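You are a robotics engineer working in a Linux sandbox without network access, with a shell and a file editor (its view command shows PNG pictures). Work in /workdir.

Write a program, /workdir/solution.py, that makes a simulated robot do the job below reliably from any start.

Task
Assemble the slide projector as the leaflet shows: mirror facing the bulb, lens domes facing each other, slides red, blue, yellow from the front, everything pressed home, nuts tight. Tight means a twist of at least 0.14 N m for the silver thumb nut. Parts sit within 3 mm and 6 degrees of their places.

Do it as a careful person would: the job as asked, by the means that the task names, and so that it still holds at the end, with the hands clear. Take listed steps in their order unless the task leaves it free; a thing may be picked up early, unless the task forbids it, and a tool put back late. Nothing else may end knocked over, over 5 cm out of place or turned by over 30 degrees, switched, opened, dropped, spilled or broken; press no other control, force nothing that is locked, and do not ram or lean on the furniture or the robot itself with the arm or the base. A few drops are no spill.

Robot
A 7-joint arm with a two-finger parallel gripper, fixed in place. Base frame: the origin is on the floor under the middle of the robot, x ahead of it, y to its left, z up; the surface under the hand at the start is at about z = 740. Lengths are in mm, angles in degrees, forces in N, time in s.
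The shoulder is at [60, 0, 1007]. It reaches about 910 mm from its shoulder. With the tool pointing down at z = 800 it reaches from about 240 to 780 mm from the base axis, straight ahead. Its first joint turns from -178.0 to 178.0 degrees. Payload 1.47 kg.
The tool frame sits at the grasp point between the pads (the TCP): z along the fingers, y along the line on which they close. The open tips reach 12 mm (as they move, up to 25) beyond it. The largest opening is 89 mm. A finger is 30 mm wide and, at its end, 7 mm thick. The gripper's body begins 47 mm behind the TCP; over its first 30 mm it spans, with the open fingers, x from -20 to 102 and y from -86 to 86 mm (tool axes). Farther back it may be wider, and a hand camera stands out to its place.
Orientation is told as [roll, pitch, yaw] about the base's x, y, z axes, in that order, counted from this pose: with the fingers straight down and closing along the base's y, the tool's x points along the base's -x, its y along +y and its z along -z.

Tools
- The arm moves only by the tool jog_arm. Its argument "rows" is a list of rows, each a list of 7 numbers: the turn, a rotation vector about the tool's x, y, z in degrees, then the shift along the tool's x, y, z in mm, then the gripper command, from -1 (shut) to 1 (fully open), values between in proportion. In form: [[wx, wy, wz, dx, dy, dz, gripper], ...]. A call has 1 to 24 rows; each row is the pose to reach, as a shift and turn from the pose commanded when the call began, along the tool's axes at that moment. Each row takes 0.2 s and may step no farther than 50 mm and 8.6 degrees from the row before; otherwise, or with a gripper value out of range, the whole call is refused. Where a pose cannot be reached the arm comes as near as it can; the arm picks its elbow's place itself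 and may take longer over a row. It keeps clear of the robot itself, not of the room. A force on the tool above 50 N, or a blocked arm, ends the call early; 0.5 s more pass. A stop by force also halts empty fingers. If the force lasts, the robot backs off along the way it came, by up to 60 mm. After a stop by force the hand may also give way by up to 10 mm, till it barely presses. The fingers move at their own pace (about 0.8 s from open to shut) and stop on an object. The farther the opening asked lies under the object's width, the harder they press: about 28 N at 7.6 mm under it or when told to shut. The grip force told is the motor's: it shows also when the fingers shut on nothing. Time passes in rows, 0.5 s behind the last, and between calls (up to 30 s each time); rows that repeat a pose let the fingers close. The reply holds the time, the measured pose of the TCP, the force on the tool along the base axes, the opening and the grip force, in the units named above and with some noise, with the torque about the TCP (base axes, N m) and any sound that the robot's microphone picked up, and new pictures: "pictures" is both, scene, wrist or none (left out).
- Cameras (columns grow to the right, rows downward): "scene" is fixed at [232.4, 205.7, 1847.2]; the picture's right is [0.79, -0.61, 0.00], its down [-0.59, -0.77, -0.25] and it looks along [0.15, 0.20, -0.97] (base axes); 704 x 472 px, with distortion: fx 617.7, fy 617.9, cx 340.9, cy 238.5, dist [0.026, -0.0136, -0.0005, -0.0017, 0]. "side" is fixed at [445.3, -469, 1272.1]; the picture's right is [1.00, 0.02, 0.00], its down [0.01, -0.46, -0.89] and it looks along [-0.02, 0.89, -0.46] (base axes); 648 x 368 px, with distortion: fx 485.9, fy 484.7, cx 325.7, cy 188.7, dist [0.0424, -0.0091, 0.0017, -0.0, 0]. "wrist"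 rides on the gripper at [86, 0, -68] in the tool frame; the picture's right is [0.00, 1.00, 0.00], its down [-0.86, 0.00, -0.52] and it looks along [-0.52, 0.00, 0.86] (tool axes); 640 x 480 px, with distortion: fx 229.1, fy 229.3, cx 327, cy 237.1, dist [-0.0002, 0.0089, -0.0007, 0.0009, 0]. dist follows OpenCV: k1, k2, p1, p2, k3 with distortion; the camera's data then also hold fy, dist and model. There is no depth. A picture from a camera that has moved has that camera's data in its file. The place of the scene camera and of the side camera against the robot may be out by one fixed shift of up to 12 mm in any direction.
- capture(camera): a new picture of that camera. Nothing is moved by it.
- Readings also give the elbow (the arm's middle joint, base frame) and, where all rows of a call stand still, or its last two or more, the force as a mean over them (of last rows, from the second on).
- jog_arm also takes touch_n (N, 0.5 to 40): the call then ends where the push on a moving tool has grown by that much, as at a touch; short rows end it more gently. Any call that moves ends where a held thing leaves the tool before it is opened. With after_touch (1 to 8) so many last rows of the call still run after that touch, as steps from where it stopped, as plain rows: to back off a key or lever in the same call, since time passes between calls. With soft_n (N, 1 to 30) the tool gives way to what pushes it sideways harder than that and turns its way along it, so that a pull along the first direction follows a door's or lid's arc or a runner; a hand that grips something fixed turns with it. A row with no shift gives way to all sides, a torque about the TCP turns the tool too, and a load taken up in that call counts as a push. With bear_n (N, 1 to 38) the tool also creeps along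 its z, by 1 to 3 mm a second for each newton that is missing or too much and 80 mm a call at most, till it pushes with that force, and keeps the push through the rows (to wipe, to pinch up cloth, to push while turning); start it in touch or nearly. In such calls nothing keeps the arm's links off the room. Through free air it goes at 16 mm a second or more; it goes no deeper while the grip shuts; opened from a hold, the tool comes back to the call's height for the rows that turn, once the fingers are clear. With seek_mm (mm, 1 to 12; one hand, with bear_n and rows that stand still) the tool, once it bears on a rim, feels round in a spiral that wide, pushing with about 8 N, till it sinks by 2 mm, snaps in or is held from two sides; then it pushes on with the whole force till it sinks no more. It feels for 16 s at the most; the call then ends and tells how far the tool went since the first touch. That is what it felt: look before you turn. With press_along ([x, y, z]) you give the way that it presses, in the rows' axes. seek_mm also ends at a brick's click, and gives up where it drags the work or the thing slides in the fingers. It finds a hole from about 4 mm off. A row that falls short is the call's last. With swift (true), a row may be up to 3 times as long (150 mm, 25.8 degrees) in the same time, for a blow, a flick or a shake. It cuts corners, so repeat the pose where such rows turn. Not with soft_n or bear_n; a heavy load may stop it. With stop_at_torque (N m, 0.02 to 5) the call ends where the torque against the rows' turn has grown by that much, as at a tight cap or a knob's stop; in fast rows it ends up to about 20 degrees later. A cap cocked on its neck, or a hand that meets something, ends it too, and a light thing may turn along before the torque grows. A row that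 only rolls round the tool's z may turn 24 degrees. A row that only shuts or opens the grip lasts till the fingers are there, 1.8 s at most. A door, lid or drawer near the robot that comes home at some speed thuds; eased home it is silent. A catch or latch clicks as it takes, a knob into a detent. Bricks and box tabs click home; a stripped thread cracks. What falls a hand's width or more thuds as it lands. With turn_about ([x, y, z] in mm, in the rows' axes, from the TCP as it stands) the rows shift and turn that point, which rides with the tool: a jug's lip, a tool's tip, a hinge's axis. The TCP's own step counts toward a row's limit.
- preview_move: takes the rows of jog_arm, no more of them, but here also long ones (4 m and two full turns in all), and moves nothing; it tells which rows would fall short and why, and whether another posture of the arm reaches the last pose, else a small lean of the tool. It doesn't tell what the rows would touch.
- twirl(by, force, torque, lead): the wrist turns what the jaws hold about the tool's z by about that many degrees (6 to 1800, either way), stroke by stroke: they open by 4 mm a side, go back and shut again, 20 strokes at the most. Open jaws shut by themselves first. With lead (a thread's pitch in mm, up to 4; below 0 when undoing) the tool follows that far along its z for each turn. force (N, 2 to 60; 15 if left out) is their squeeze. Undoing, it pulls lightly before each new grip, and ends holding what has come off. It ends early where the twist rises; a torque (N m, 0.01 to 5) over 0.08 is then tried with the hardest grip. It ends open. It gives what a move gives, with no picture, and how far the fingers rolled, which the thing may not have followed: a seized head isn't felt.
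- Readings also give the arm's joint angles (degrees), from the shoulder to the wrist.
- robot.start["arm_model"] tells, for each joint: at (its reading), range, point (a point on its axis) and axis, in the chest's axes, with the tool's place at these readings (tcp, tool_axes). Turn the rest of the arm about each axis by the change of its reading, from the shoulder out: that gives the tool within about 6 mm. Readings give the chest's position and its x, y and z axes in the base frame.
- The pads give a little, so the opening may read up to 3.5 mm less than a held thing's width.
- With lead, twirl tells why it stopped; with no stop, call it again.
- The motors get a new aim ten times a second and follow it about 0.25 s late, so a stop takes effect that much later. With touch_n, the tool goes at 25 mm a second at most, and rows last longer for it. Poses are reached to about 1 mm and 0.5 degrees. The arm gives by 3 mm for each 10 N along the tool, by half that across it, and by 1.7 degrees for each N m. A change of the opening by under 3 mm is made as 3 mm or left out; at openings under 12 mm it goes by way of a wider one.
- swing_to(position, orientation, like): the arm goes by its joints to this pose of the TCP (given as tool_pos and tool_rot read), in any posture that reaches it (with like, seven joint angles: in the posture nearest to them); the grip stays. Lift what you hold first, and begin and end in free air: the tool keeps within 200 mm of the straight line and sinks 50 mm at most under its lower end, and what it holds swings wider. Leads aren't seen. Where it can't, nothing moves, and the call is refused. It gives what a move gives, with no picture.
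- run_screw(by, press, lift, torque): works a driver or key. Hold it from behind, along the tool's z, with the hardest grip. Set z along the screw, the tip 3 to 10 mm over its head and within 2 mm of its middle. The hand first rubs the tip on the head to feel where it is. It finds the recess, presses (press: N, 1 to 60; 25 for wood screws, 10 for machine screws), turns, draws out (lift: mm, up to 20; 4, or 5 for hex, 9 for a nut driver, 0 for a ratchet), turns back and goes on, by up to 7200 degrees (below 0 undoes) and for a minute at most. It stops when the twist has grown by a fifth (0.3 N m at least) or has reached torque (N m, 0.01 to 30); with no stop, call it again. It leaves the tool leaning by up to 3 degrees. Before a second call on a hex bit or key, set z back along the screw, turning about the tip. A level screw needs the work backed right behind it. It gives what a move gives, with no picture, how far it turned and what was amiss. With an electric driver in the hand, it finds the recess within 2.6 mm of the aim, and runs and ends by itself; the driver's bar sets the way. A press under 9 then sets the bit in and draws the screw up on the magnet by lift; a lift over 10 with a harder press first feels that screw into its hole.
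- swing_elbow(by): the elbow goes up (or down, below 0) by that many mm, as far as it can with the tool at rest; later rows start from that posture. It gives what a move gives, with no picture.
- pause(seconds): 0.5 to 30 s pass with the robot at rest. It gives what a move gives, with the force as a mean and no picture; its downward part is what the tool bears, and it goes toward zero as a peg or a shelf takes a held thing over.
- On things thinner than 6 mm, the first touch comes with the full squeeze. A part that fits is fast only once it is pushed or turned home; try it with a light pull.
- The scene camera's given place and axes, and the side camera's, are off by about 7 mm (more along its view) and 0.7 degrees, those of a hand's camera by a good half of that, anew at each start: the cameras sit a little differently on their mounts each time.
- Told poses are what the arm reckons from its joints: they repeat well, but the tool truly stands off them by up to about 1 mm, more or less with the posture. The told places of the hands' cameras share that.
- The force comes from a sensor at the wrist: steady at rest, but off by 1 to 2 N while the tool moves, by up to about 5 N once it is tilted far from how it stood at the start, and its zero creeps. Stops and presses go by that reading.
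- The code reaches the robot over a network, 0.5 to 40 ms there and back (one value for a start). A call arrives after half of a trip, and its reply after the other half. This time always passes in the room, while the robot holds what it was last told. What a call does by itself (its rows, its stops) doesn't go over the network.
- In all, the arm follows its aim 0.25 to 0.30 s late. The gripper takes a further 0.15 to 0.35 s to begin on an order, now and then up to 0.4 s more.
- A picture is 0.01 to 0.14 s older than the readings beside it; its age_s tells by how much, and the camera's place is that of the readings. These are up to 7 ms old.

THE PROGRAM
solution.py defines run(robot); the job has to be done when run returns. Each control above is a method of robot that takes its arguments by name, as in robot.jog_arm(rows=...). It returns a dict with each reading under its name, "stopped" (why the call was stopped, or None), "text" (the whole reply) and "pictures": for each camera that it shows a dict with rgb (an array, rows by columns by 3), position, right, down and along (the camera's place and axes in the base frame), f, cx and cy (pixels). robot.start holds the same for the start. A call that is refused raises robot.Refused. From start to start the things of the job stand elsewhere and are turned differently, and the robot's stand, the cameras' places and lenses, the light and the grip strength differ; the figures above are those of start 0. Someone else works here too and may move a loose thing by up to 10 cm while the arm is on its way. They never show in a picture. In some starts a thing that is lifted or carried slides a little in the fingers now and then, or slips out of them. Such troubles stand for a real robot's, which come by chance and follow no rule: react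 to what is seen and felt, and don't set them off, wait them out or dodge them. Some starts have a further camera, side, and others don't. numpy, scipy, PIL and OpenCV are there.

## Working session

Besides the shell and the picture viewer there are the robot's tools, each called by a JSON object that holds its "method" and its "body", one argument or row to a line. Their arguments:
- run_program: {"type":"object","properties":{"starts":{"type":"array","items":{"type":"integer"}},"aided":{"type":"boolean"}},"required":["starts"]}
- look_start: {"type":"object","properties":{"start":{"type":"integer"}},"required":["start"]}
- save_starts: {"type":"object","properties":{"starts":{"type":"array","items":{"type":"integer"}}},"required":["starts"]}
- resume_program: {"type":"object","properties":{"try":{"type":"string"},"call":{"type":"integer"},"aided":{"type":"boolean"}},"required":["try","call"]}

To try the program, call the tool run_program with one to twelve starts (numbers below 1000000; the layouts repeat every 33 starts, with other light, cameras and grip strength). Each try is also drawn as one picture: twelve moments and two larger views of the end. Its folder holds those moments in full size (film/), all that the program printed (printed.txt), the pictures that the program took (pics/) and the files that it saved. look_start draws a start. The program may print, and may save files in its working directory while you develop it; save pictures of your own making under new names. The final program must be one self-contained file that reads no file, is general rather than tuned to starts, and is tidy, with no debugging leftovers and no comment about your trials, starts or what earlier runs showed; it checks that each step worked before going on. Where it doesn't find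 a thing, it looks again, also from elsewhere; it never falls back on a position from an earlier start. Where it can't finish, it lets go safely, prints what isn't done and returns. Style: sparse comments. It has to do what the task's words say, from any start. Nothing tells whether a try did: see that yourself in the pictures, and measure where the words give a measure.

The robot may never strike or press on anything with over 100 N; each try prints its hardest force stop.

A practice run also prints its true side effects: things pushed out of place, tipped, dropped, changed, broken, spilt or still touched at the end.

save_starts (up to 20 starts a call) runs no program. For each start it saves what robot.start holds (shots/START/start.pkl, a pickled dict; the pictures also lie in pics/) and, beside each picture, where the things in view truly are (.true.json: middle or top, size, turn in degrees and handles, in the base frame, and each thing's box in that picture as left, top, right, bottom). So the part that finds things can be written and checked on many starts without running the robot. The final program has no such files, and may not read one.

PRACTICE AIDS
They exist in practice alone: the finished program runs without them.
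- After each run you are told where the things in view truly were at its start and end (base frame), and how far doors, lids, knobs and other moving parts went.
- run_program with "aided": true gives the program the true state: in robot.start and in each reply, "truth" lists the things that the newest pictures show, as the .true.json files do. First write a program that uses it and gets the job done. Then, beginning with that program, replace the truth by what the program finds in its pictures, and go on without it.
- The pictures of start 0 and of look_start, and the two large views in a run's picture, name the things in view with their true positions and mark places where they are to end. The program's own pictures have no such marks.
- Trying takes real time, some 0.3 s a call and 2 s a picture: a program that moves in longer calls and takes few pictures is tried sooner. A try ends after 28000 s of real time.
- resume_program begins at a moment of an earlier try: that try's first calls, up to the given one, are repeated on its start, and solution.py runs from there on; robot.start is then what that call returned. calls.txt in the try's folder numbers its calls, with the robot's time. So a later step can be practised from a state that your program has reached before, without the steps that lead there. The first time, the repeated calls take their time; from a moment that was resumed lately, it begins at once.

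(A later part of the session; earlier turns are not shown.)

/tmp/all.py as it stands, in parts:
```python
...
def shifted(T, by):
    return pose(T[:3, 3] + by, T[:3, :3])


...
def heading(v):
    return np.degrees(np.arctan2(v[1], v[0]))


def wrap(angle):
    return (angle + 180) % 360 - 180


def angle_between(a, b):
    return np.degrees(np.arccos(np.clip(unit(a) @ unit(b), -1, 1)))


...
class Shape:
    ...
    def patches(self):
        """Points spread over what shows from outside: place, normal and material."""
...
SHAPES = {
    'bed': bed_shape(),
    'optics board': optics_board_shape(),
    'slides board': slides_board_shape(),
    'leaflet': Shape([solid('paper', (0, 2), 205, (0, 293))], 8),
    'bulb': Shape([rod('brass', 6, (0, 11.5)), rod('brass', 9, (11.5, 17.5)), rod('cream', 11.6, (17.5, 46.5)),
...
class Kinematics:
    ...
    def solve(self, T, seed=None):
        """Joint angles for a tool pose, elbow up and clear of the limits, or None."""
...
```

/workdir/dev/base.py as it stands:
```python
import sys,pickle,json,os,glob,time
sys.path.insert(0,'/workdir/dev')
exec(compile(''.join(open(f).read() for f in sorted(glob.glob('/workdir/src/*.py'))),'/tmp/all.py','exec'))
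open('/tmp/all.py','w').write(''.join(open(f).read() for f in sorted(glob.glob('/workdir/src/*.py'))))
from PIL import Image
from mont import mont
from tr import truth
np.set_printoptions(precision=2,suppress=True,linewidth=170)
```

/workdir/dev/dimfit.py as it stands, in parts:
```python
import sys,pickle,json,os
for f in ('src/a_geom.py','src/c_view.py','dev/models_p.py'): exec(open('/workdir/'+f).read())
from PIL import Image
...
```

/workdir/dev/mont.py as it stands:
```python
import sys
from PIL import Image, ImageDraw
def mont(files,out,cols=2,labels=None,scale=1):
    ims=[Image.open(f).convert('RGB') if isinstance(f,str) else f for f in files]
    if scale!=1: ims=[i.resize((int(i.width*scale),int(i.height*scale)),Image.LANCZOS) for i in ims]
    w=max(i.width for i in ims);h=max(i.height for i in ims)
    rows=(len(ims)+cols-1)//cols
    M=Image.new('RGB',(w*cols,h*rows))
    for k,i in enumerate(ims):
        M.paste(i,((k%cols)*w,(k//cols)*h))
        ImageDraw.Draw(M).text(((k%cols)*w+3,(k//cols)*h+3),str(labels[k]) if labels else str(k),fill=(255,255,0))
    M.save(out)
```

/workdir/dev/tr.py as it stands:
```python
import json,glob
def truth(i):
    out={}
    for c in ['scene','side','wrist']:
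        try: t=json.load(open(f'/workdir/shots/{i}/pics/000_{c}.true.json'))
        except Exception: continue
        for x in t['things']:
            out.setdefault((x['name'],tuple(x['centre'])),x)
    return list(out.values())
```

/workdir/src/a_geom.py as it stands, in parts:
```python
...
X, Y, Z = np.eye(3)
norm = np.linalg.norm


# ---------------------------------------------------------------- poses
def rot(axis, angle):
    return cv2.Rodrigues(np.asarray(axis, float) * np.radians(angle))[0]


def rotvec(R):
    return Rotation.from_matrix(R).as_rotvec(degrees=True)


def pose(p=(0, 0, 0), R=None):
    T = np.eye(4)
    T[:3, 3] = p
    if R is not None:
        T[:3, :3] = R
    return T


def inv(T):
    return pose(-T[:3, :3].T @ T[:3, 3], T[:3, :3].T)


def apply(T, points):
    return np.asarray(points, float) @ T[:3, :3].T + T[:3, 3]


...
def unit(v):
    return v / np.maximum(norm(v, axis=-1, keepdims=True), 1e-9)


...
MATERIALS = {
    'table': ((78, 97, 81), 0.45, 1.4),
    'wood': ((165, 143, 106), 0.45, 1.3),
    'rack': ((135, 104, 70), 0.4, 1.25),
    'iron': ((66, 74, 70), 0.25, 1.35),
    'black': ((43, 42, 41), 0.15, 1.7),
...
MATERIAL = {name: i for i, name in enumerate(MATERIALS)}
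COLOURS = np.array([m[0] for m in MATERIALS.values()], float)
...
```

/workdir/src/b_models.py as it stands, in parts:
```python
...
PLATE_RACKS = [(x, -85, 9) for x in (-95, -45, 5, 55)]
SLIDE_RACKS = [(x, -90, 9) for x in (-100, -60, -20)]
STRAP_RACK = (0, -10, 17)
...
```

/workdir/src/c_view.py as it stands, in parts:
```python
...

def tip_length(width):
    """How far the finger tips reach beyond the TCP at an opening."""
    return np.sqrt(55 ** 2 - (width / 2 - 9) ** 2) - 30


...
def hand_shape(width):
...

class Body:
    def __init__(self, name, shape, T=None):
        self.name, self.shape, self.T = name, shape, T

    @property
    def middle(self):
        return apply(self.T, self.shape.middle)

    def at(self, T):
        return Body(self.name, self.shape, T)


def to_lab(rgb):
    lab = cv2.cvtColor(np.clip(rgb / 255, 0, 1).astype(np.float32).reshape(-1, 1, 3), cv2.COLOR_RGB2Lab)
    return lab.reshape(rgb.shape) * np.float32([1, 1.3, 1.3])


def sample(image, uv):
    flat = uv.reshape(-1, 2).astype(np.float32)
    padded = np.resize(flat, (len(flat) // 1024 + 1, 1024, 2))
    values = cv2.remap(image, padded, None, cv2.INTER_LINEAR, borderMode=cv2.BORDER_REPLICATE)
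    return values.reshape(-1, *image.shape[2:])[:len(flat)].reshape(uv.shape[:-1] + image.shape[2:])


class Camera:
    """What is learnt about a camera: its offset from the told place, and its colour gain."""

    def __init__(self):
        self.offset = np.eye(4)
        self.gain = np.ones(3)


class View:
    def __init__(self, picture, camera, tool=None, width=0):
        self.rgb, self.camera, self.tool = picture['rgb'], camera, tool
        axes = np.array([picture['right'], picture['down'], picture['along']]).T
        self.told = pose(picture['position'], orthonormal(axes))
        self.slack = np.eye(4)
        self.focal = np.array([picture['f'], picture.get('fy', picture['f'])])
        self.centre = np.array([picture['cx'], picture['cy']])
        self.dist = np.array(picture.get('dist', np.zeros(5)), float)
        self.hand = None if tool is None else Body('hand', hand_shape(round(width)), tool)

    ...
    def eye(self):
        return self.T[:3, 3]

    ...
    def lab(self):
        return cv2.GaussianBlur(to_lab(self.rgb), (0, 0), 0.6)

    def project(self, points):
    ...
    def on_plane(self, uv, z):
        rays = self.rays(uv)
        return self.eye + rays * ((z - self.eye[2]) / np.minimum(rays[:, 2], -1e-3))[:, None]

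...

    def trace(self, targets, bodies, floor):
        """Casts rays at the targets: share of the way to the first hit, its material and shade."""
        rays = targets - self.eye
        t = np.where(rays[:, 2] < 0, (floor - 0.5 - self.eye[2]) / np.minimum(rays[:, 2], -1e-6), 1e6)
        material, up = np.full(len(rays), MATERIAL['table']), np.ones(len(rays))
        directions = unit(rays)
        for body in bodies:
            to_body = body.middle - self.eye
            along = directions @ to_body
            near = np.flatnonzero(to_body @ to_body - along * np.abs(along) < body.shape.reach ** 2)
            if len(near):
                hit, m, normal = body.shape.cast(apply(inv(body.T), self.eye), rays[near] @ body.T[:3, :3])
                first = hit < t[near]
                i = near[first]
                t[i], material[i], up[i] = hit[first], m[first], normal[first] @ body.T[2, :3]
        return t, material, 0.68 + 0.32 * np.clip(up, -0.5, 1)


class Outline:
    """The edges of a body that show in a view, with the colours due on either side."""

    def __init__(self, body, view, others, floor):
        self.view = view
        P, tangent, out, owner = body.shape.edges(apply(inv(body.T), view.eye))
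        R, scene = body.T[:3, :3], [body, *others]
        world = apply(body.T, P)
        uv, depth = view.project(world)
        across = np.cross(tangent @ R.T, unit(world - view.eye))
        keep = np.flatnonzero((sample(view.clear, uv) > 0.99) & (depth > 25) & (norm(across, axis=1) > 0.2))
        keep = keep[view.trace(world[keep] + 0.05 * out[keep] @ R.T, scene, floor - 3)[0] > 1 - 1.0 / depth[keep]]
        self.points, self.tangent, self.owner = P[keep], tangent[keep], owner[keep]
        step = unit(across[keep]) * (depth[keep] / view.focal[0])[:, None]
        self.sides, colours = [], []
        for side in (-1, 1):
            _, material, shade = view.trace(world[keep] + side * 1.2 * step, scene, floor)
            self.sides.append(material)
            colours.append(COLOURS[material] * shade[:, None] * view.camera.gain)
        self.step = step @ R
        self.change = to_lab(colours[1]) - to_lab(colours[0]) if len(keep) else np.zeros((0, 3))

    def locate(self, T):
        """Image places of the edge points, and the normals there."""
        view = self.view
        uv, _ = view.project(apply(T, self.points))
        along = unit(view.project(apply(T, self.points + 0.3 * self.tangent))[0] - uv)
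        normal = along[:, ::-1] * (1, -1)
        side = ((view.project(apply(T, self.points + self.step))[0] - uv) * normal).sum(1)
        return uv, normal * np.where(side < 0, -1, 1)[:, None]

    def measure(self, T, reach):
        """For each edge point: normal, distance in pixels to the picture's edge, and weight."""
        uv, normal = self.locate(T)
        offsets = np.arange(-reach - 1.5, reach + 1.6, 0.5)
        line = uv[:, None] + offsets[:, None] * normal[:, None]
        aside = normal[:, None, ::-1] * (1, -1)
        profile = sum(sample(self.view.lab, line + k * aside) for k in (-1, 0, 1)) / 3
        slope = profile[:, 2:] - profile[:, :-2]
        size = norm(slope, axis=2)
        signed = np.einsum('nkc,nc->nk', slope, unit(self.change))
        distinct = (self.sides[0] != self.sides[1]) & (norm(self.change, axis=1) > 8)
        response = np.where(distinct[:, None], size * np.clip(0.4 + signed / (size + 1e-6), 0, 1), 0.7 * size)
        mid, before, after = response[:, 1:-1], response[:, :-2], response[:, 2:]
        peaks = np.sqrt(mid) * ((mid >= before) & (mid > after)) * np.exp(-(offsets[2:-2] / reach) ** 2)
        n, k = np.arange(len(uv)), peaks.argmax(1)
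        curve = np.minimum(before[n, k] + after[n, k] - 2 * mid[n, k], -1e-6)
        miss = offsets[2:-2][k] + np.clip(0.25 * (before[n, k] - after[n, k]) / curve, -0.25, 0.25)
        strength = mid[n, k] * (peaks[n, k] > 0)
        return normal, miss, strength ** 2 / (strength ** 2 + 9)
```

View /tmp/m.png

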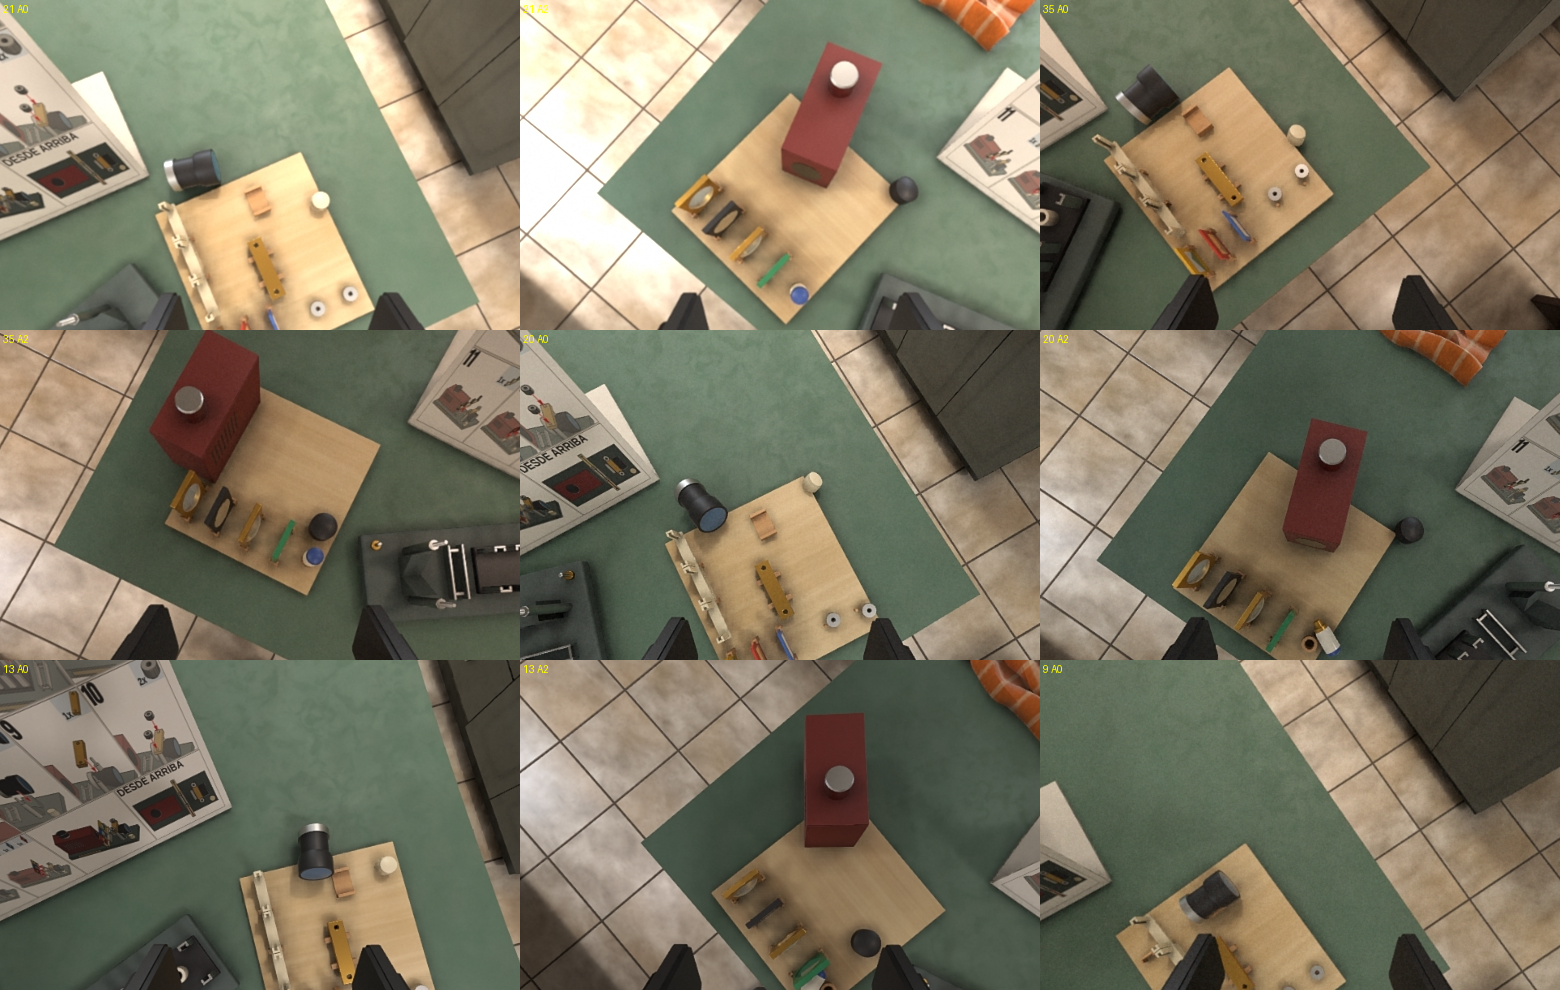

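```bash
cd /workdir && python3 - <<'E'
s=open('src/c_view.py').read()
s=s.replace('''class Camera:
    """What is learnt about a camera: its offset from the told place, and its colour gain."""

    def __init__(self):
        self.offset = np.eye(4)
        self.gain = np.ones(3)
''','''class Camera:
    """A camera's offset from its told place."""

    def __init__(self):
        self.offset = np.eye(4)
''')
s=s.replace("COLOURS[material] * shade[:, None] * view.camera.gain","COLOURS[material] * shade[:, None]")
s=s.replace("def trace(self, targets, bodies, floor):","def trace(self, targets, bodies, floor=TABLE_Z):")
s=s.replace("def __init__(self, body, view, others, floor):","def __init__(self, body, view, others):")
s=s.replace("scene, floor - 3)","scene, TABLE_Z - 4)").replace("step, scene, floor)","step, scene)")
s=s.replace("""        self.view = view
        P, tangent""","""        self.body, self.view = body, view
        P, tangent""")
s=s.replace("R, scene = body.T[:3, :3], [body, *others]","R, scene = body.T[:3, :3], [body] + [b for b in others if b.name != body.name]")
s=s.replace('''    def locate(self, T):
        """Image places of the edge points, and the normals there."""
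        view = self.view
''','''    def locate(self):
        """Image places of the edge points, and the normals there."""
        view, T = self.view, self.body.T
''').replace("def measure(self, T, reach):","def measure(self, reach):").replace("self.locate(T)","self.locate()")
s=s.replace('''class Body:
    def __init__(self, name, shape, T=None):
        self.name, self.shape, self.T = name, shape, T
''','''class Body:
    """A shape at a pose. `play` is how far that pose may be off along and about the axes of `frame`."""

    def __init__(self, name, T, play=FLAT, frame=None, shape=None):
        self.name, self.T, self.play = name, T, np.array(play, float)
        self.shape = shape or SHAPES[name.rstrip(' 12')]
        self.frame = pose(self.middle) if frame is None else frame
        self.guess, self.change = T, np.zeros(6)
''').replace('''    def at(self, T):
        return Body(self.name, self.shape, T)
''','''    def nudge(self, change):
        self.change = self.change + change
        self.T = self.frame @ twist(self.change) @ inv(self.frame) @ self.guess
''').replace("Body('hand', hand_shape(round(width)), tool)","Body('hand', tool, shape=hand_shape(round(width)))")
s=s.replace('''def tip_length(''','''FLAT = (30, 30, 0.2, 0.1, 0.1, 20)
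LOOSE = (30, 30, 4, 6, 6, 20)


def tip_length(''',1)
open('src/c_view.py','w').write(s)
s=open('src/a_geom.py').read()
s=s.replace('''def inv(T):''','''def twist(change):
    return pose(change[:3], rot(change[3:], 1))


def inv(T):''')
s=s.replace("norm = np.linalg.norm\n","norm = np.linalg.norm\nTABLE_Z = 740\n")
open('src/a_geom.py','w').write(s)
E
cat > src/d_sight.py <<'E'
def fit(bodies, views, scene, reaches=(4, 3, 2, 1.5), calibrate=False):
    """Moves the bodies (and the camera's offset) until their edges lie on those in the pictures."""
    camera, first_view = views[0].camera, 6 + 6 * len(bodies)
    mount = (8, 8, 8, 1, 1, 1) if calibrate else (1e-3,) * 6
    slack = (0.25, 0.25, 0.25, 0.05, 0.05, 0.05) if len(views) > 1 else (1e-3,) * 6
    stiffness = np.concatenate([mount, *[b.play for b in bodies], *[slack] * len(views)]) ** -2.0
    scene = [b for b in scene if b.name not in [a.name for a in bodies]] + bodies
    for round_, reach in enumerate(reaches):
        if round_ % 2 == 0:
            outlines = [(i, k, Outline(body, view, scene))
                        for i, body in enumerate(bodies) for k, view in enumerate(views)]
        state = [untwist(camera.offset) * calibrate, *[b.change for b in bodies],
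                 *[untwist(v.slack) * (len(views) > 1) for v in views]]
        found = []
        for i, k, outline in outlines:
            if len(outline.points) > 3:
                normal, miss, weight = outline.measure(reach)
                columns = np.r_[0:6, 6 + 6 * i:12 + 6 * i, first_view + 6 * k:first_view + 6 * k + 6]
                found.append((columns, outline.slopes(normal), miss, weight))
        step = np.zeros(len(stiffness))
        for scale in (0.6, 0.35, 0.25):
            H, g = np.diag(stiffness), -stiffness * np.concatenate(state)
            for columns, J, miss, weight in found:
                weighted = J.T * weight / (1 + ((miss - J @ step[columns]) / (scale * reach)) ** 2) ** 2
                H[np.ix_(columns, columns)] += weighted @ J
                g[columns] += weighted @ miss
            step = np.linalg.solve(H, g)
        camera.offset = camera.offset @ twist(step[:6] * calibrate)
        for body, change in zip(bodies, step[6:].reshape(-1, 6)):
            body.nudge(change)
        for view, change in zip(views, step[first_view:].reshape(-1, 6)):
            view.slack = view.slack @ twist(change)


def agreement(body, views, scene):
    """The share of a body's edges that the pictures bear out."""
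    hits = total = 0
    for view in views:
        outline = Outline(body, view, scene)
        if len(outline.points) > 3:
            _, miss, weight = outline.measure(2.5)
            due = np.clip(norm(outline.change, axis=1) / 15, 0.2, 1) / norm(body.middle - view.eye)
            hits, total = hits + due @ (weight * np.exp(-(miss / 0.9) ** 2)), total + due.sum()
    return hits / (total + 0.02)


def blur(image, sigma):
    small = cv2.resize(np.float32(image), None, fx=1 / 8, fy=1 / 8, interpolation=cv2.INTER_AREA)
    return cv2.resize(cv2.GaussianBlur(small, (0, 0), sigma / 8), image.shape[1::-1])


def table_points(view):
    """Points of the green table top that show in a view."""
    log = np.log(cv2.blur(view.rgb, (7, 7)) + 12.0)
    green = (log[..., 1] - 0.6 * log[..., 0] - 0.4 * log[..., 2]) * view.clear
    mask = np.uint8(green > np.quantile(green, 0.9) - 0.06)
    _, labels, stats, _ = cv2.connectedComponentsWithStats(cv2.erode(mask, np.ones((9, 9), np.uint8)))
    large = (stats[labels, cv2.CC_STAT_AREA] > 0.2 * stats[1:, cv2.CC_STAT_AREA].max(initial=0)) & (labels > 0)
    points = view.on_plane(np.argwhere(large[::6, ::6])[:, ::-1] * 6, TABLE_Z)
    return points[norm(points[:, :2], axis=1) < 1150]


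class Evidence:
    """For each pixel, how much better a material explains it than the known bodies do."""

    def __init__(self, view, known, table):
        self.view, self.maps = view, {}
        h, w = view.rgb.shape[:2]
        uv = np.mgrid[:h:2, :w:2][::-1].reshape(2, -1).T + 0.5
        ground = view.on_plane(uv, TABLE_Z)
        due = view.trace(ground, known)[1]
        due[(due == MATERIAL['table']) & (inset(table, ground) < -15)] = -1
        self.due = due.reshape(h // 2, w // 2).repeat(2, 0).repeat(2, 1)
        rgb = cv2.GaussianBlur(np.float32(view.rgb), (0, 0), 0.7)
        self.lab = to_lab(rgb / self.light(rgb))
        self.base = np.full((h, w), 3, np.float32)
        for m in np.unique(due[due >= 0]):
            here = self.due == m
            self.base[here] = self.misfit(m, self.lab[here]) * (1 if m <= MATERIAL['wood'] else 0.4)

    def light(self, rgb):
        """The light on the table and the boards, smoothed over the picture."""
        ratio = np.log((rgb + 3) / (COLOURS[self.due] + 3))
        usable = (self.due >= 0) & (self.due <= MATERIAL['wood']) & (self.view.clear > 0)
        if usable.sum() < 2000:
            return self.view.camera.light
        samples = ratio[usable][::16]
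        tint = samples - samples.mean(1, keepdims=True)
        keys, index, counts = np.unique(np.round(tint[:, ::2] / 0.06), axis=0, return_inverse=True, return_counts=True)
        field = usual = np.median(samples[index == (counts * (norm(keys, axis=1) < 3.5)).argmax()], 0)
        for _ in range(2):
            off = ratio - field
            agree = usable & (off.std(2) < 0.055) & (np.abs(off.mean(2)) < 0.6)
            field = (blur(ratio * agree[..., None], 36) + 0.01 * usual) / (blur(agree, 36) + 0.01)[..., None]
        self.view.camera.light = np.exp(usual)
        return np.exp(field)

    @staticmethod
    def misfit(material, lab):
        colour, dark, bright = list(MATERIALS.values())[material]
        curve = to_lab(np.geomspace(dark, bright, 12)[:, None] * colour)
        a, b = (np.interp(lab[..., 0], curve[:, 0], curve[:, k]) for k in (1, 2))
        beyond = lab[..., 0] - np.clip(lab[..., 0], curve[0, 0], curve[-1, 0])
        tolerance = 2.5 + 0.13 * np.hypot(a, b)
        error = ((lab[..., 1] - a) ** 2 + (lab[..., 2] - b) ** 2) / tolerance ** 2 + (beyond / 3) ** 2
        return np.float32(np.minimum(2 * np.log1p(error / 3), 5))

    def __getitem__(self, material):
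        if material not in self.maps:
            self.maps[material] = np.clip(self.base - self.misfit(material, self.lab), -2, 3) * self.view.clear
        return self.maps[material]


def inset(polygon, points):
    """How far points lie inside a convex, counter-clockwise polygon."""
    inward = unit(np.roll(polygon, -1, 0) - polygon)[:, ::-1] * (-1, 1)
    return (points[..., :2] @ inward.T - (polygon * inward).sum(1)).min(-1)


def colour_scores(shape, R, places, evidence, count=60):
    """How well a shape, turned by R, matches the colours at each of the places."""
    points, normals, materials = shape.patches
    chosen = np.flatnonzero((normals @ R[2] > -0.3) & (materials != MATERIAL['glass']))[:count]
    points, normals, materials = places[:, None] + points[chosen] @ R.T, normals[chosen] @ R.T, materials[chosen]
    total, weight = 0, 0
    for seen in evidence:
        uv, depth = seen.view.project(points)
        facing = np.maximum(unit(seen.view.eye - places) @ normals.T, 0) * sample(seen.view.clear, uv)
        facing *= np.minimum(300 / depth, 2) ** 2
        weight = weight + facing.sum(1)
        for m in np.unique(materials):
            total = total + (sample(seen[m], uv[:, materials == m]) * facing[:, materials == m]).sum(1)
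    return total / (weight + 0.1 * len(chosen))


E
python3 - <<'E'
s=open('/workdir/src/c_view.py').read()
s=s.replace('''    """A camera's offset from its told place."""

    def __init__(self):
        self.offset = np.eye(4)
''','''    """What is learnt about a camera: its offset from the told place, and the light it sees."""

    def __init__(self):
        self.offset, self.light = np.eye(4), np.ones(3)
''')
s=s.replace('''    def measure(self, reach):''','''    def slopes(self, normal):
        """How the edge points move along their normals with the camera, the body and the view."""
        view, frame = self.view, self.body.frame
        world = apply(self.body.T, self.points)
        local = apply(inv(view.T), world)
        across = normal * view.focal / local[:, 2:]
        by_point = np.c_[across, -(across * local[:, :2]).sum(1) / local[:, 2]]
        by_camera = -np.c_[by_point, np.radians(np.cross(local, by_point))]
        by_point = by_point @ view.T[:3, :3].T @ frame[:3, :3]
        by_turn = np.radians(np.cross(apply(inv(frame), world) - self.body.change[:3], by_point))
        return np.c_[by_camera, by_point, by_turn, by_camera]

    def measure(self, reach):''')
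s=s.replace("    padded = np.resize(flat, (len(flat) // 1024 + 1, 1024, 2))\n","    padded = np.zeros((len(flat) // 256 + 1, 256, 2), np.float32)\n    padded.reshape(-1, 2)[:len(flat)] = flat\n")
s=s.replace("    flat = uv.reshape(-1, 2).astype(np.float32)\n","    flat = uv.reshape(-1, 2)\n")
open('/workdir/src/c_view.py','w').write(s)
s=open('/workdir/src/a_geom.py').read()
s=s.replace('''def inv(T):''','''def untwist(T):
    return np.r_[T[:3, 3], rotvec(T[:3, :3])]


def inv(T):''')
open('/workdir/src/a_geom.py','w').write(s)
E
cat > /tmp/v.py <<'E'
exec(open('/workdir/dev/base.py').read())
ims=[]
for st in (21,13,35):
    cam=Camera(); V=[View(x['pic'],cam,x['T'],x['w']) for x in pickle.load(open(f'runs/009_start{st}/shots.pkl','rb'))]
    t=time.time(); pts=np.concatenate([table_points(v) for v in V[1:4]])
    table=cv2.convexHull(np.float32(pts[:,:2]))[:,0]; print(len(table),time.time()-t,inset(table,np.array([400,400.])))
    for v in (V[1],V[3]):
        t=time.time(); e=Evidence(v,[],table); print(time.time()-t,cam.light)
        im=cv2.cvtColor(np.float32(e.lab/[1,1.3,1.3]),cv2.COLOR_Lab2RGB)*255
        im[e.due<0]*=0.5
        ims+=[Image.fromarray(np.uint8(im)),Image.fromarray(np.uint8(np.dstack([(e[MATERIAL[m]]+2)*51 for m in ('wood','iron','paper')])))]
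mont(ims,'/tmp/m.png',4,None,0.6)
E
python3 /tmp/v.py
```

```text
38 0.03930306434631348 179.57018224735566
0.23397278785705566 [1.67 1.54 1.51]
0.10958290100097656 [1.52 1.4  1.37]
66 0.019652605056762695 224.02699186575387
0.16100025177001953 [1.18 1.12 1.11]
0.0946207046508789 [0.87 0.82 0.83]
28 0.020914793014526367 71.79333866507409
0.09901976585388184 [1.19 1.06 1.  ]
0.10627484321594238 [1.01 0.89 0.85]
```

View /tmp/m.png

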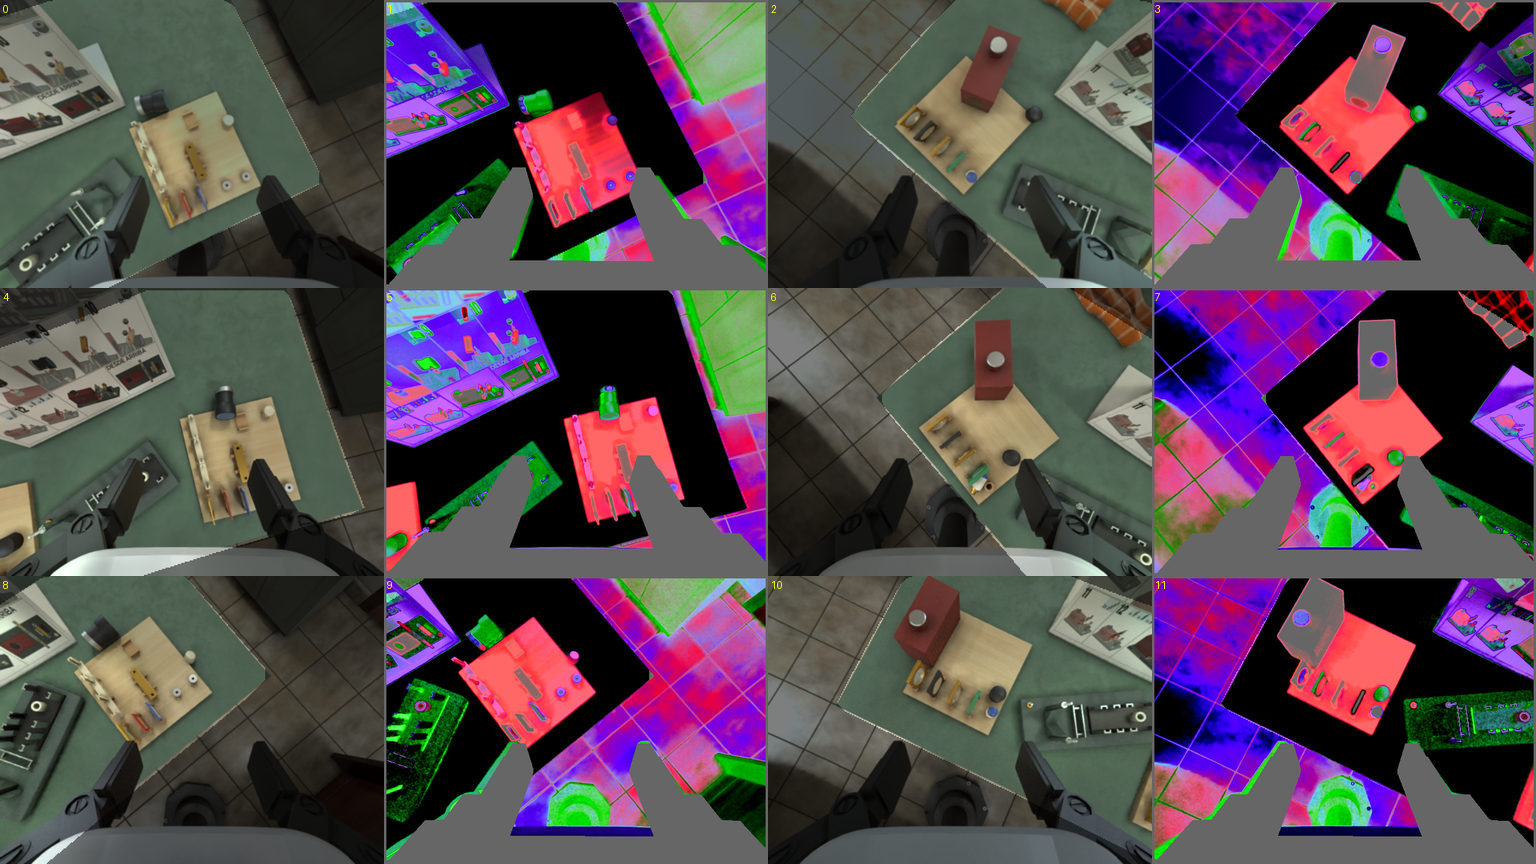

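```bash
cd /workdir && python3 - <<'E'
s=open('src/d_sight.py').read()
s=s.replace('''        for _ in range(2):
            off = ratio - field
            agree = usable & (off.std(2) < 0.055) & (np.abs(off.mean(2)) < 0.6)''','''        for tolerance in (0.04, 0.035):
            off = cv2.blur(ratio - field, (5, 5))
            agree = usable & (off.std(2) < tolerance) & (np.abs(off.mean(2)) < 0.6)''')
s=s.replace("np.full((h, w), 3, np.float32)","np.full((h, w), 1.2, np.float32)")
s+='''class World:
    """Where the things are, as far as they have been seen."""

    def __init__(self):
        self.bodies, self.table = {}, None

    def __getitem__(self, name):
        return self.bodies[name]

    def put(self, body):
        self.bodies[body.name] = body

    def without(self, *names):
        return [body for body in self.bodies.values() if body.name not in names]

    @property
    def boards(self):
        return [self[name] for name in BOARDS if name in self.bodies]

    def ground(self, points):
        """The height of the table or board under each point."""
        height = np.full(points.shape[:-1], float(TABLE_Z))
        for board in self.boards:
            height[(np.abs(apply(inv(board.T), points)) < board.shape.half[0])[..., :2].all(-1)] = TABLE_Z + 9
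        return height

    def resting(self, name, R, place, play=LOOSE):
        """A body turned by R, let down with its middle over the place."""
        shape = shape_of(name)
        T = pose(np.r_[place[:2], 0] - R @ shape.middle, R)
        points = apply(T, shape.skin)
        return Body(name, shifted(T, Z * (self.ground(points) - points[:, 2]).max()), play)

    def leanings(self, body):
        """The body itself, and how it would lie if it has tipped over a board's edge."""
        bodies = [body]
        for board, k in itertools.product(self.boards, (0, 1)):
            local = apply(inv(board.T), body.middle)
            beyond = np.abs(local[:2]) - board.shape.half[0, :2]
            if -6 < beyond[k] < body.shape.reach and beyond[1 - k] < 10:
                hinge = np.cross(Z, board.T[:3, k] * np.sign(local[k]))
                steepest = np.degrees(np.arctan(9 / body.shape.size.max())) * 2
                bodies += [self.resting(body.name, rot(hinge, a) @ body.T[:3, :3], body.middle)
                           for a in (steepest / 2, steepest)]
        return bodies

    def candidates(self, name, evidence, attitudes, around=None, radius=np.inf, count=4):
        """The poses on the table at which the colours match a thing best."""
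        shape = shape_of(name)
        step = float(np.clip(np.sort(shape.size)[1] / 4, 4, 20))
        ticks = [np.arange(low, high, step) for low, high in zip(self.table.min(0), self.table.max(0))]
        grid = np.stack(np.meshgrid(*ticks, [0.0]), -1).reshape(-1, 3)
        grid = grid[inset(self.table, grid) > 0]
        if around is not None:
            grid = grid[norm((grid - around)[:, :2], axis=1) < radius]
        grid[:, 2] = TABLE_Z if name in FIXTURES else self.ground(grid)
        materials = np.flatnonzero(np.bincount(shape.patches[2]) > 0.2 * len(shape.patches[2]))
        found = []
        for attitude in attitudes:
            core = shape.patches[0].mean(0)
            lift = Z * (core @ attitude[2] - (shape.skin @ attitude[2]).min())
            hint = sum(sample(cv2.dilate(np.maximum(seen[m], 0), np.ones((5, 5))), seen.view.project(grid + lift)[0])
                       for seen in evidence for m in materials)
            places = grid[np.argsort(-hint)[:int(np.clip(12 * (shape.reach / step) ** 2, 600, 1500))]] + lift
            spins = name not in ROUND or abs(attitude[2, 2]) < 0.9
            turn = min(15, np.degrees(1.5 * step / shape.reach))
            for yaw in np.arange(0, 360, turn) if spins else [0]:
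                R = rot(Z, yaw) @ attitude
                scores = colour_scores(shape, R, places - R @ core, evidence, 30)
                found += [(scores[i], R, places[i], turn * spins) for i in np.argsort(-scores)[:12 if spins else 200]]
        best = []
        for _, R, place, turn in sorted(found, key=lambda f: -f[0]):
            if all(norm(place - b[2]) > 0.7 * shape.reach or norm(rotvec(R @ b[1].T)) > 50 for b in best):
                nearby = place + step / 2.5 * np.mgrid[-2:3, -2:3, :1].reshape(3, -1).T
                turns = [rot(Z, share * turn) @ R for share in ((-0.7, -0.35, 0, 0.35, 0.7) if turn else [0])]
                scores = np.array([colour_scores(shape, Q, nearby - Q @ core, evidence, 150) for Q in turns])
                i, k = np.unravel_index(scores.argmax(), scores.shape)
                best.append((scores[i, k], turns[i], nearby[k]))
            if len(best) == 2 * count:
                break
        return [pose(place - R @ core, R) for _, R, place in sorted(best, key=lambda b: -b[0])[:count]]

    def judge(self, bodies, evidence, reaches=(5, 3, 2, 1.5)):
        """Fits rival guesses at one thing and returns the best, with its score."""
        views = [seen.view for seen in evidence]
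        for body in bodies:
            showing = [view for view in views if view.shows(body)] or views
            scene = self.without(body.name)
            fit([body], showing, scene, reaches)
            colour = colour_scores(body.shape, body.T[:3, :3], body.T[None, :3, 3], evidence, 200)[0]
            body.scores = colour, agreement(body, showing, scene)
            body.score = body.scores[1] + 0.25 * np.clip(colour, -2, 1.5)
        return max(bodies, key=lambda body: body.score)

    def evidence(self, views, *names):
        return [Evidence(view, self.without(*names), self.table) for view in views]

    def search(self, name, evidence, attitudes, **region):
        poses = self.candidates(name, evidence, attitudes, **region)
        if name in FIXTURES:
            return self.judge([Body(name, T) for T in poses], evidence, (8, 6, 4, 3, 2, 1.5))
        guesses = [self.resting(name, T[:3, :3], apply(T, shape_of(name).middle)) for T in poses]
        return self.judge([body for guess in guesses for body in self.leanings(guess)], evidence)

    def find_boards(self, evidence):
        """Finds both boards, and tells them apart by what stands in their racks."""
        places = []
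        for T in self.candidates(BOARDS[0], evidence, [UPRIGHT], count=10):
            if len(places) < 2 and all(norm(T[:3, 3] - P[:3, 3]) > 220 for P in places):
                places.append(T)

        def stocked(board, T):
            return sum(max(colour_scores(shape_of(name), T[:3, :3], apply(T, rack + wobble), evidence).max()
                           for name in names) for names, racks in RACKS[board] for rack in np.array(racks))

        wobble = np.mgrid[-8:9:4, -8:9:8, :1].reshape(3, -1).T
        options = [[max(((stocked(board, T @ pose(R=rot(Z, a))), T @ pose(R=rot(Z, a))) for a in (0, 90, 180, 270)),
                        key=lambda option: option[0]) for board in BOARDS] for T in places]
        order = max(((0, 1), (1, 0)), key=lambda o: sum(option[k][0] for option, k in zip(options, o)))
        for option, k in zip(options, order):
            self.put(self.judge([Body(BOARDS[k], option[k][1])], evidence, (12, 8, 5, 3, 2, 1.5)))


'''
open('src/d_sight.py','w').write(s)
s=open('src/c_view.py').read()
s=s.replace("shape or SHAPES[name.rstrip(' 12')]","shape or shape_of(name)")
s=s.replace('''    def trace(self''','''    def shows(self, body):
        return sample(self.clear, self.project(apply(body.T, body.shape.patches[0][:60]))[0]).mean() > 0.25

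    def trace(self''')
open('src/c_view.py','w').write(s)
s=open('src/b_models.py').read()
s=s.rstrip()+'''
BOARDS = ('optics board', 'slides board')
FIXTURES = BOARDS + ('bed', 'leaflet')
ROUND = ('bulb', 'knob', 'cowl', 'barrel', 'nut 1', 'nut 2')
SLIDES = ('red slide', 'blue slide', 'yellow slide')
RACKS = {
    'optics board': [(('mirror', 'lens 1', 'lens 2', 'filter'), PLATE_RACKS)],
    'slides board': [(SLIDES, SLIDE_RACKS), (('strap',), [STRAP_RACK])],
}
UPRIGHT, LYING, LEANING = np.eye(3), rot(Y, 90), rot(Y, 30)


def shape_of(name):
    return SHAPES[name.rstrip(' 12')]


'''
open('src/b_models.py','w').write(s)
E
cat >> dev/base.py <<'E'
def load(st,run='009'):
    cam=Camera(); return [View(x['pic'],cam,x['T'],x['w']) for x in pickle.load(open(f'/workdir/runs/{run}_start{st}/shots.pkl','rb'))]
NAMES={'bed':'bed','mirror':'mirror','lens':'condenser','filter':'filter','house':'house','carrier':'carrier','red slide':'red glass','blue slide':'blue glass','yellow slide':'yellow glass','barrel':'barrel','strap':'strap','bulb':'bulb','cowl':'cowl','knob':'knob','nut':'nut'}
def err(b,st):
    k=NAMES.get(b.name.rstrip(' 12'))
    if not k: return np.r_[b.middle,heading(b.T[:3,0])].round(0)
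    t=min((x for x in truth(st) if k in x['name']),key=lambda x:norm(b.middle-x['centre']))
    ax=b.T[:3,2] if k=='barrel' else b.T[:3,0]
    return np.r_[b.middle-t['centre'],wrap(heading(ax)-t['yaw']),angle_between(b.T[:3,2],Z),t['tilt']].round(1)
def overlay(v,B,s=2,names=None,box=None):
    im=cv2.resize(v.rgb,None,fx=s,fy=s,interpolation=cv2.INTER_CUBIC); im=(255*(im/255)**0.8).astype('u1'); allu=[]
    for b in B:
        if names and b.name not in names: continue
        o=Outline(b,v,B)
        if not len(o.points): continue
        uv,_=o.locate(); allu.append(uv)
        for u in (uv+.5)*s-.5: cv2.circle(im,tuple(np.int32(np.round(u*16))),12,(255,0,255),-1,cv2.LINE_AA,4)
    if box:
        c=np.concatenate(allu) if allu else np.array([[320,240]]); c=(c.min(0)+c.max(0))/2*s
        return Image.fromarray(im).crop((int(c[0]-box[0]/2),int(c[1]-box[1]/2),int(c[0]+box[0]/2),int(c[1]+box[1]/2)))
    return Image.fromarray(im)
E
cat > /tmp/v.py <<'E'
exec(open('/workdir/dev/base.py').read())
ims=[]
for st in (21,13,35,9):
    V=load(st); W=World(); t=time.time()
    W.table=cv2.convexHull(np.float32(np.concatenate([table_points(v) for v in V[1:4]])[:,:2]))[:,0]
    ev=W.evidence(V); W.find_boards(ev); t1=time.time()
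    W.put(W.search('bed',ev,[UPRIGHT])); t2=time.time()
    W.put(W.search('leaflet',ev,[LEANING])); t3=time.time()
    print(st,t1-t,t2-t1,t3-t2)
    for b in W.bodies.values(): print('  ',b.name,err(b,st),np.array(b.scores))
    ims.append(overlay(V[2],W.without(),1))
mont(ims,'/tmp/m.png',2)
E
python3 /tmp/v.py
```

```text
21 2.429797410964966 1.690199851989746 1.3383042812347412
   slides board [ 599.  194.  751. -135.] [2.31 0.15]
   optics board [122. 669. 751. 130.] [2.12 0.18]
   bed [-3.1 -1.8  0.4 -0.1  0.   0. ] [0.91 0.24]
   leaflet [716. 674. 867. 119.] [1.66 0.13]
13 2.156662940979004 1.5544734001159668 1.4085626602172852
   slides board [ 101.  600.  751. -145.] [1.83 0.04]
   optics board [ 608.  173.  751. -134.] [2.03 0.12]
   bed [-1.2  1.4 -0.7  0.3  0.1  0. ] [0.92 0.52]
   leaflet [569. 625. 867.  65.] [1.78 0.16]
35 2.069957971572876 1.735764980316162 1.3324804306030273
   slides board [753. 211. 751. -45.] [2.49 0.34]
   optics board [325. 699. 751. 132.] [1.91 0.16]
   bed [ 1.7  2.  -0.6 -0.4  0.1  0. ] [0.95 0.39]
   leaflet [744. 605. 867.  11.] [1.16 0.09]
9 1.8961858749389648 1.425452709197998 1.428760290145874
   slides board [547. 221. 751. -43.] [2.23 0.26]
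   optics board [ 97. 649. 751. 137.] [1.76 0.2 ]
   bed [ 0.2  3.1 -0.5 -0.2  0.   0. ] [1.03 0.26]
   leaflet [507. 751. 867.  27.] [1.61 0.12]
```

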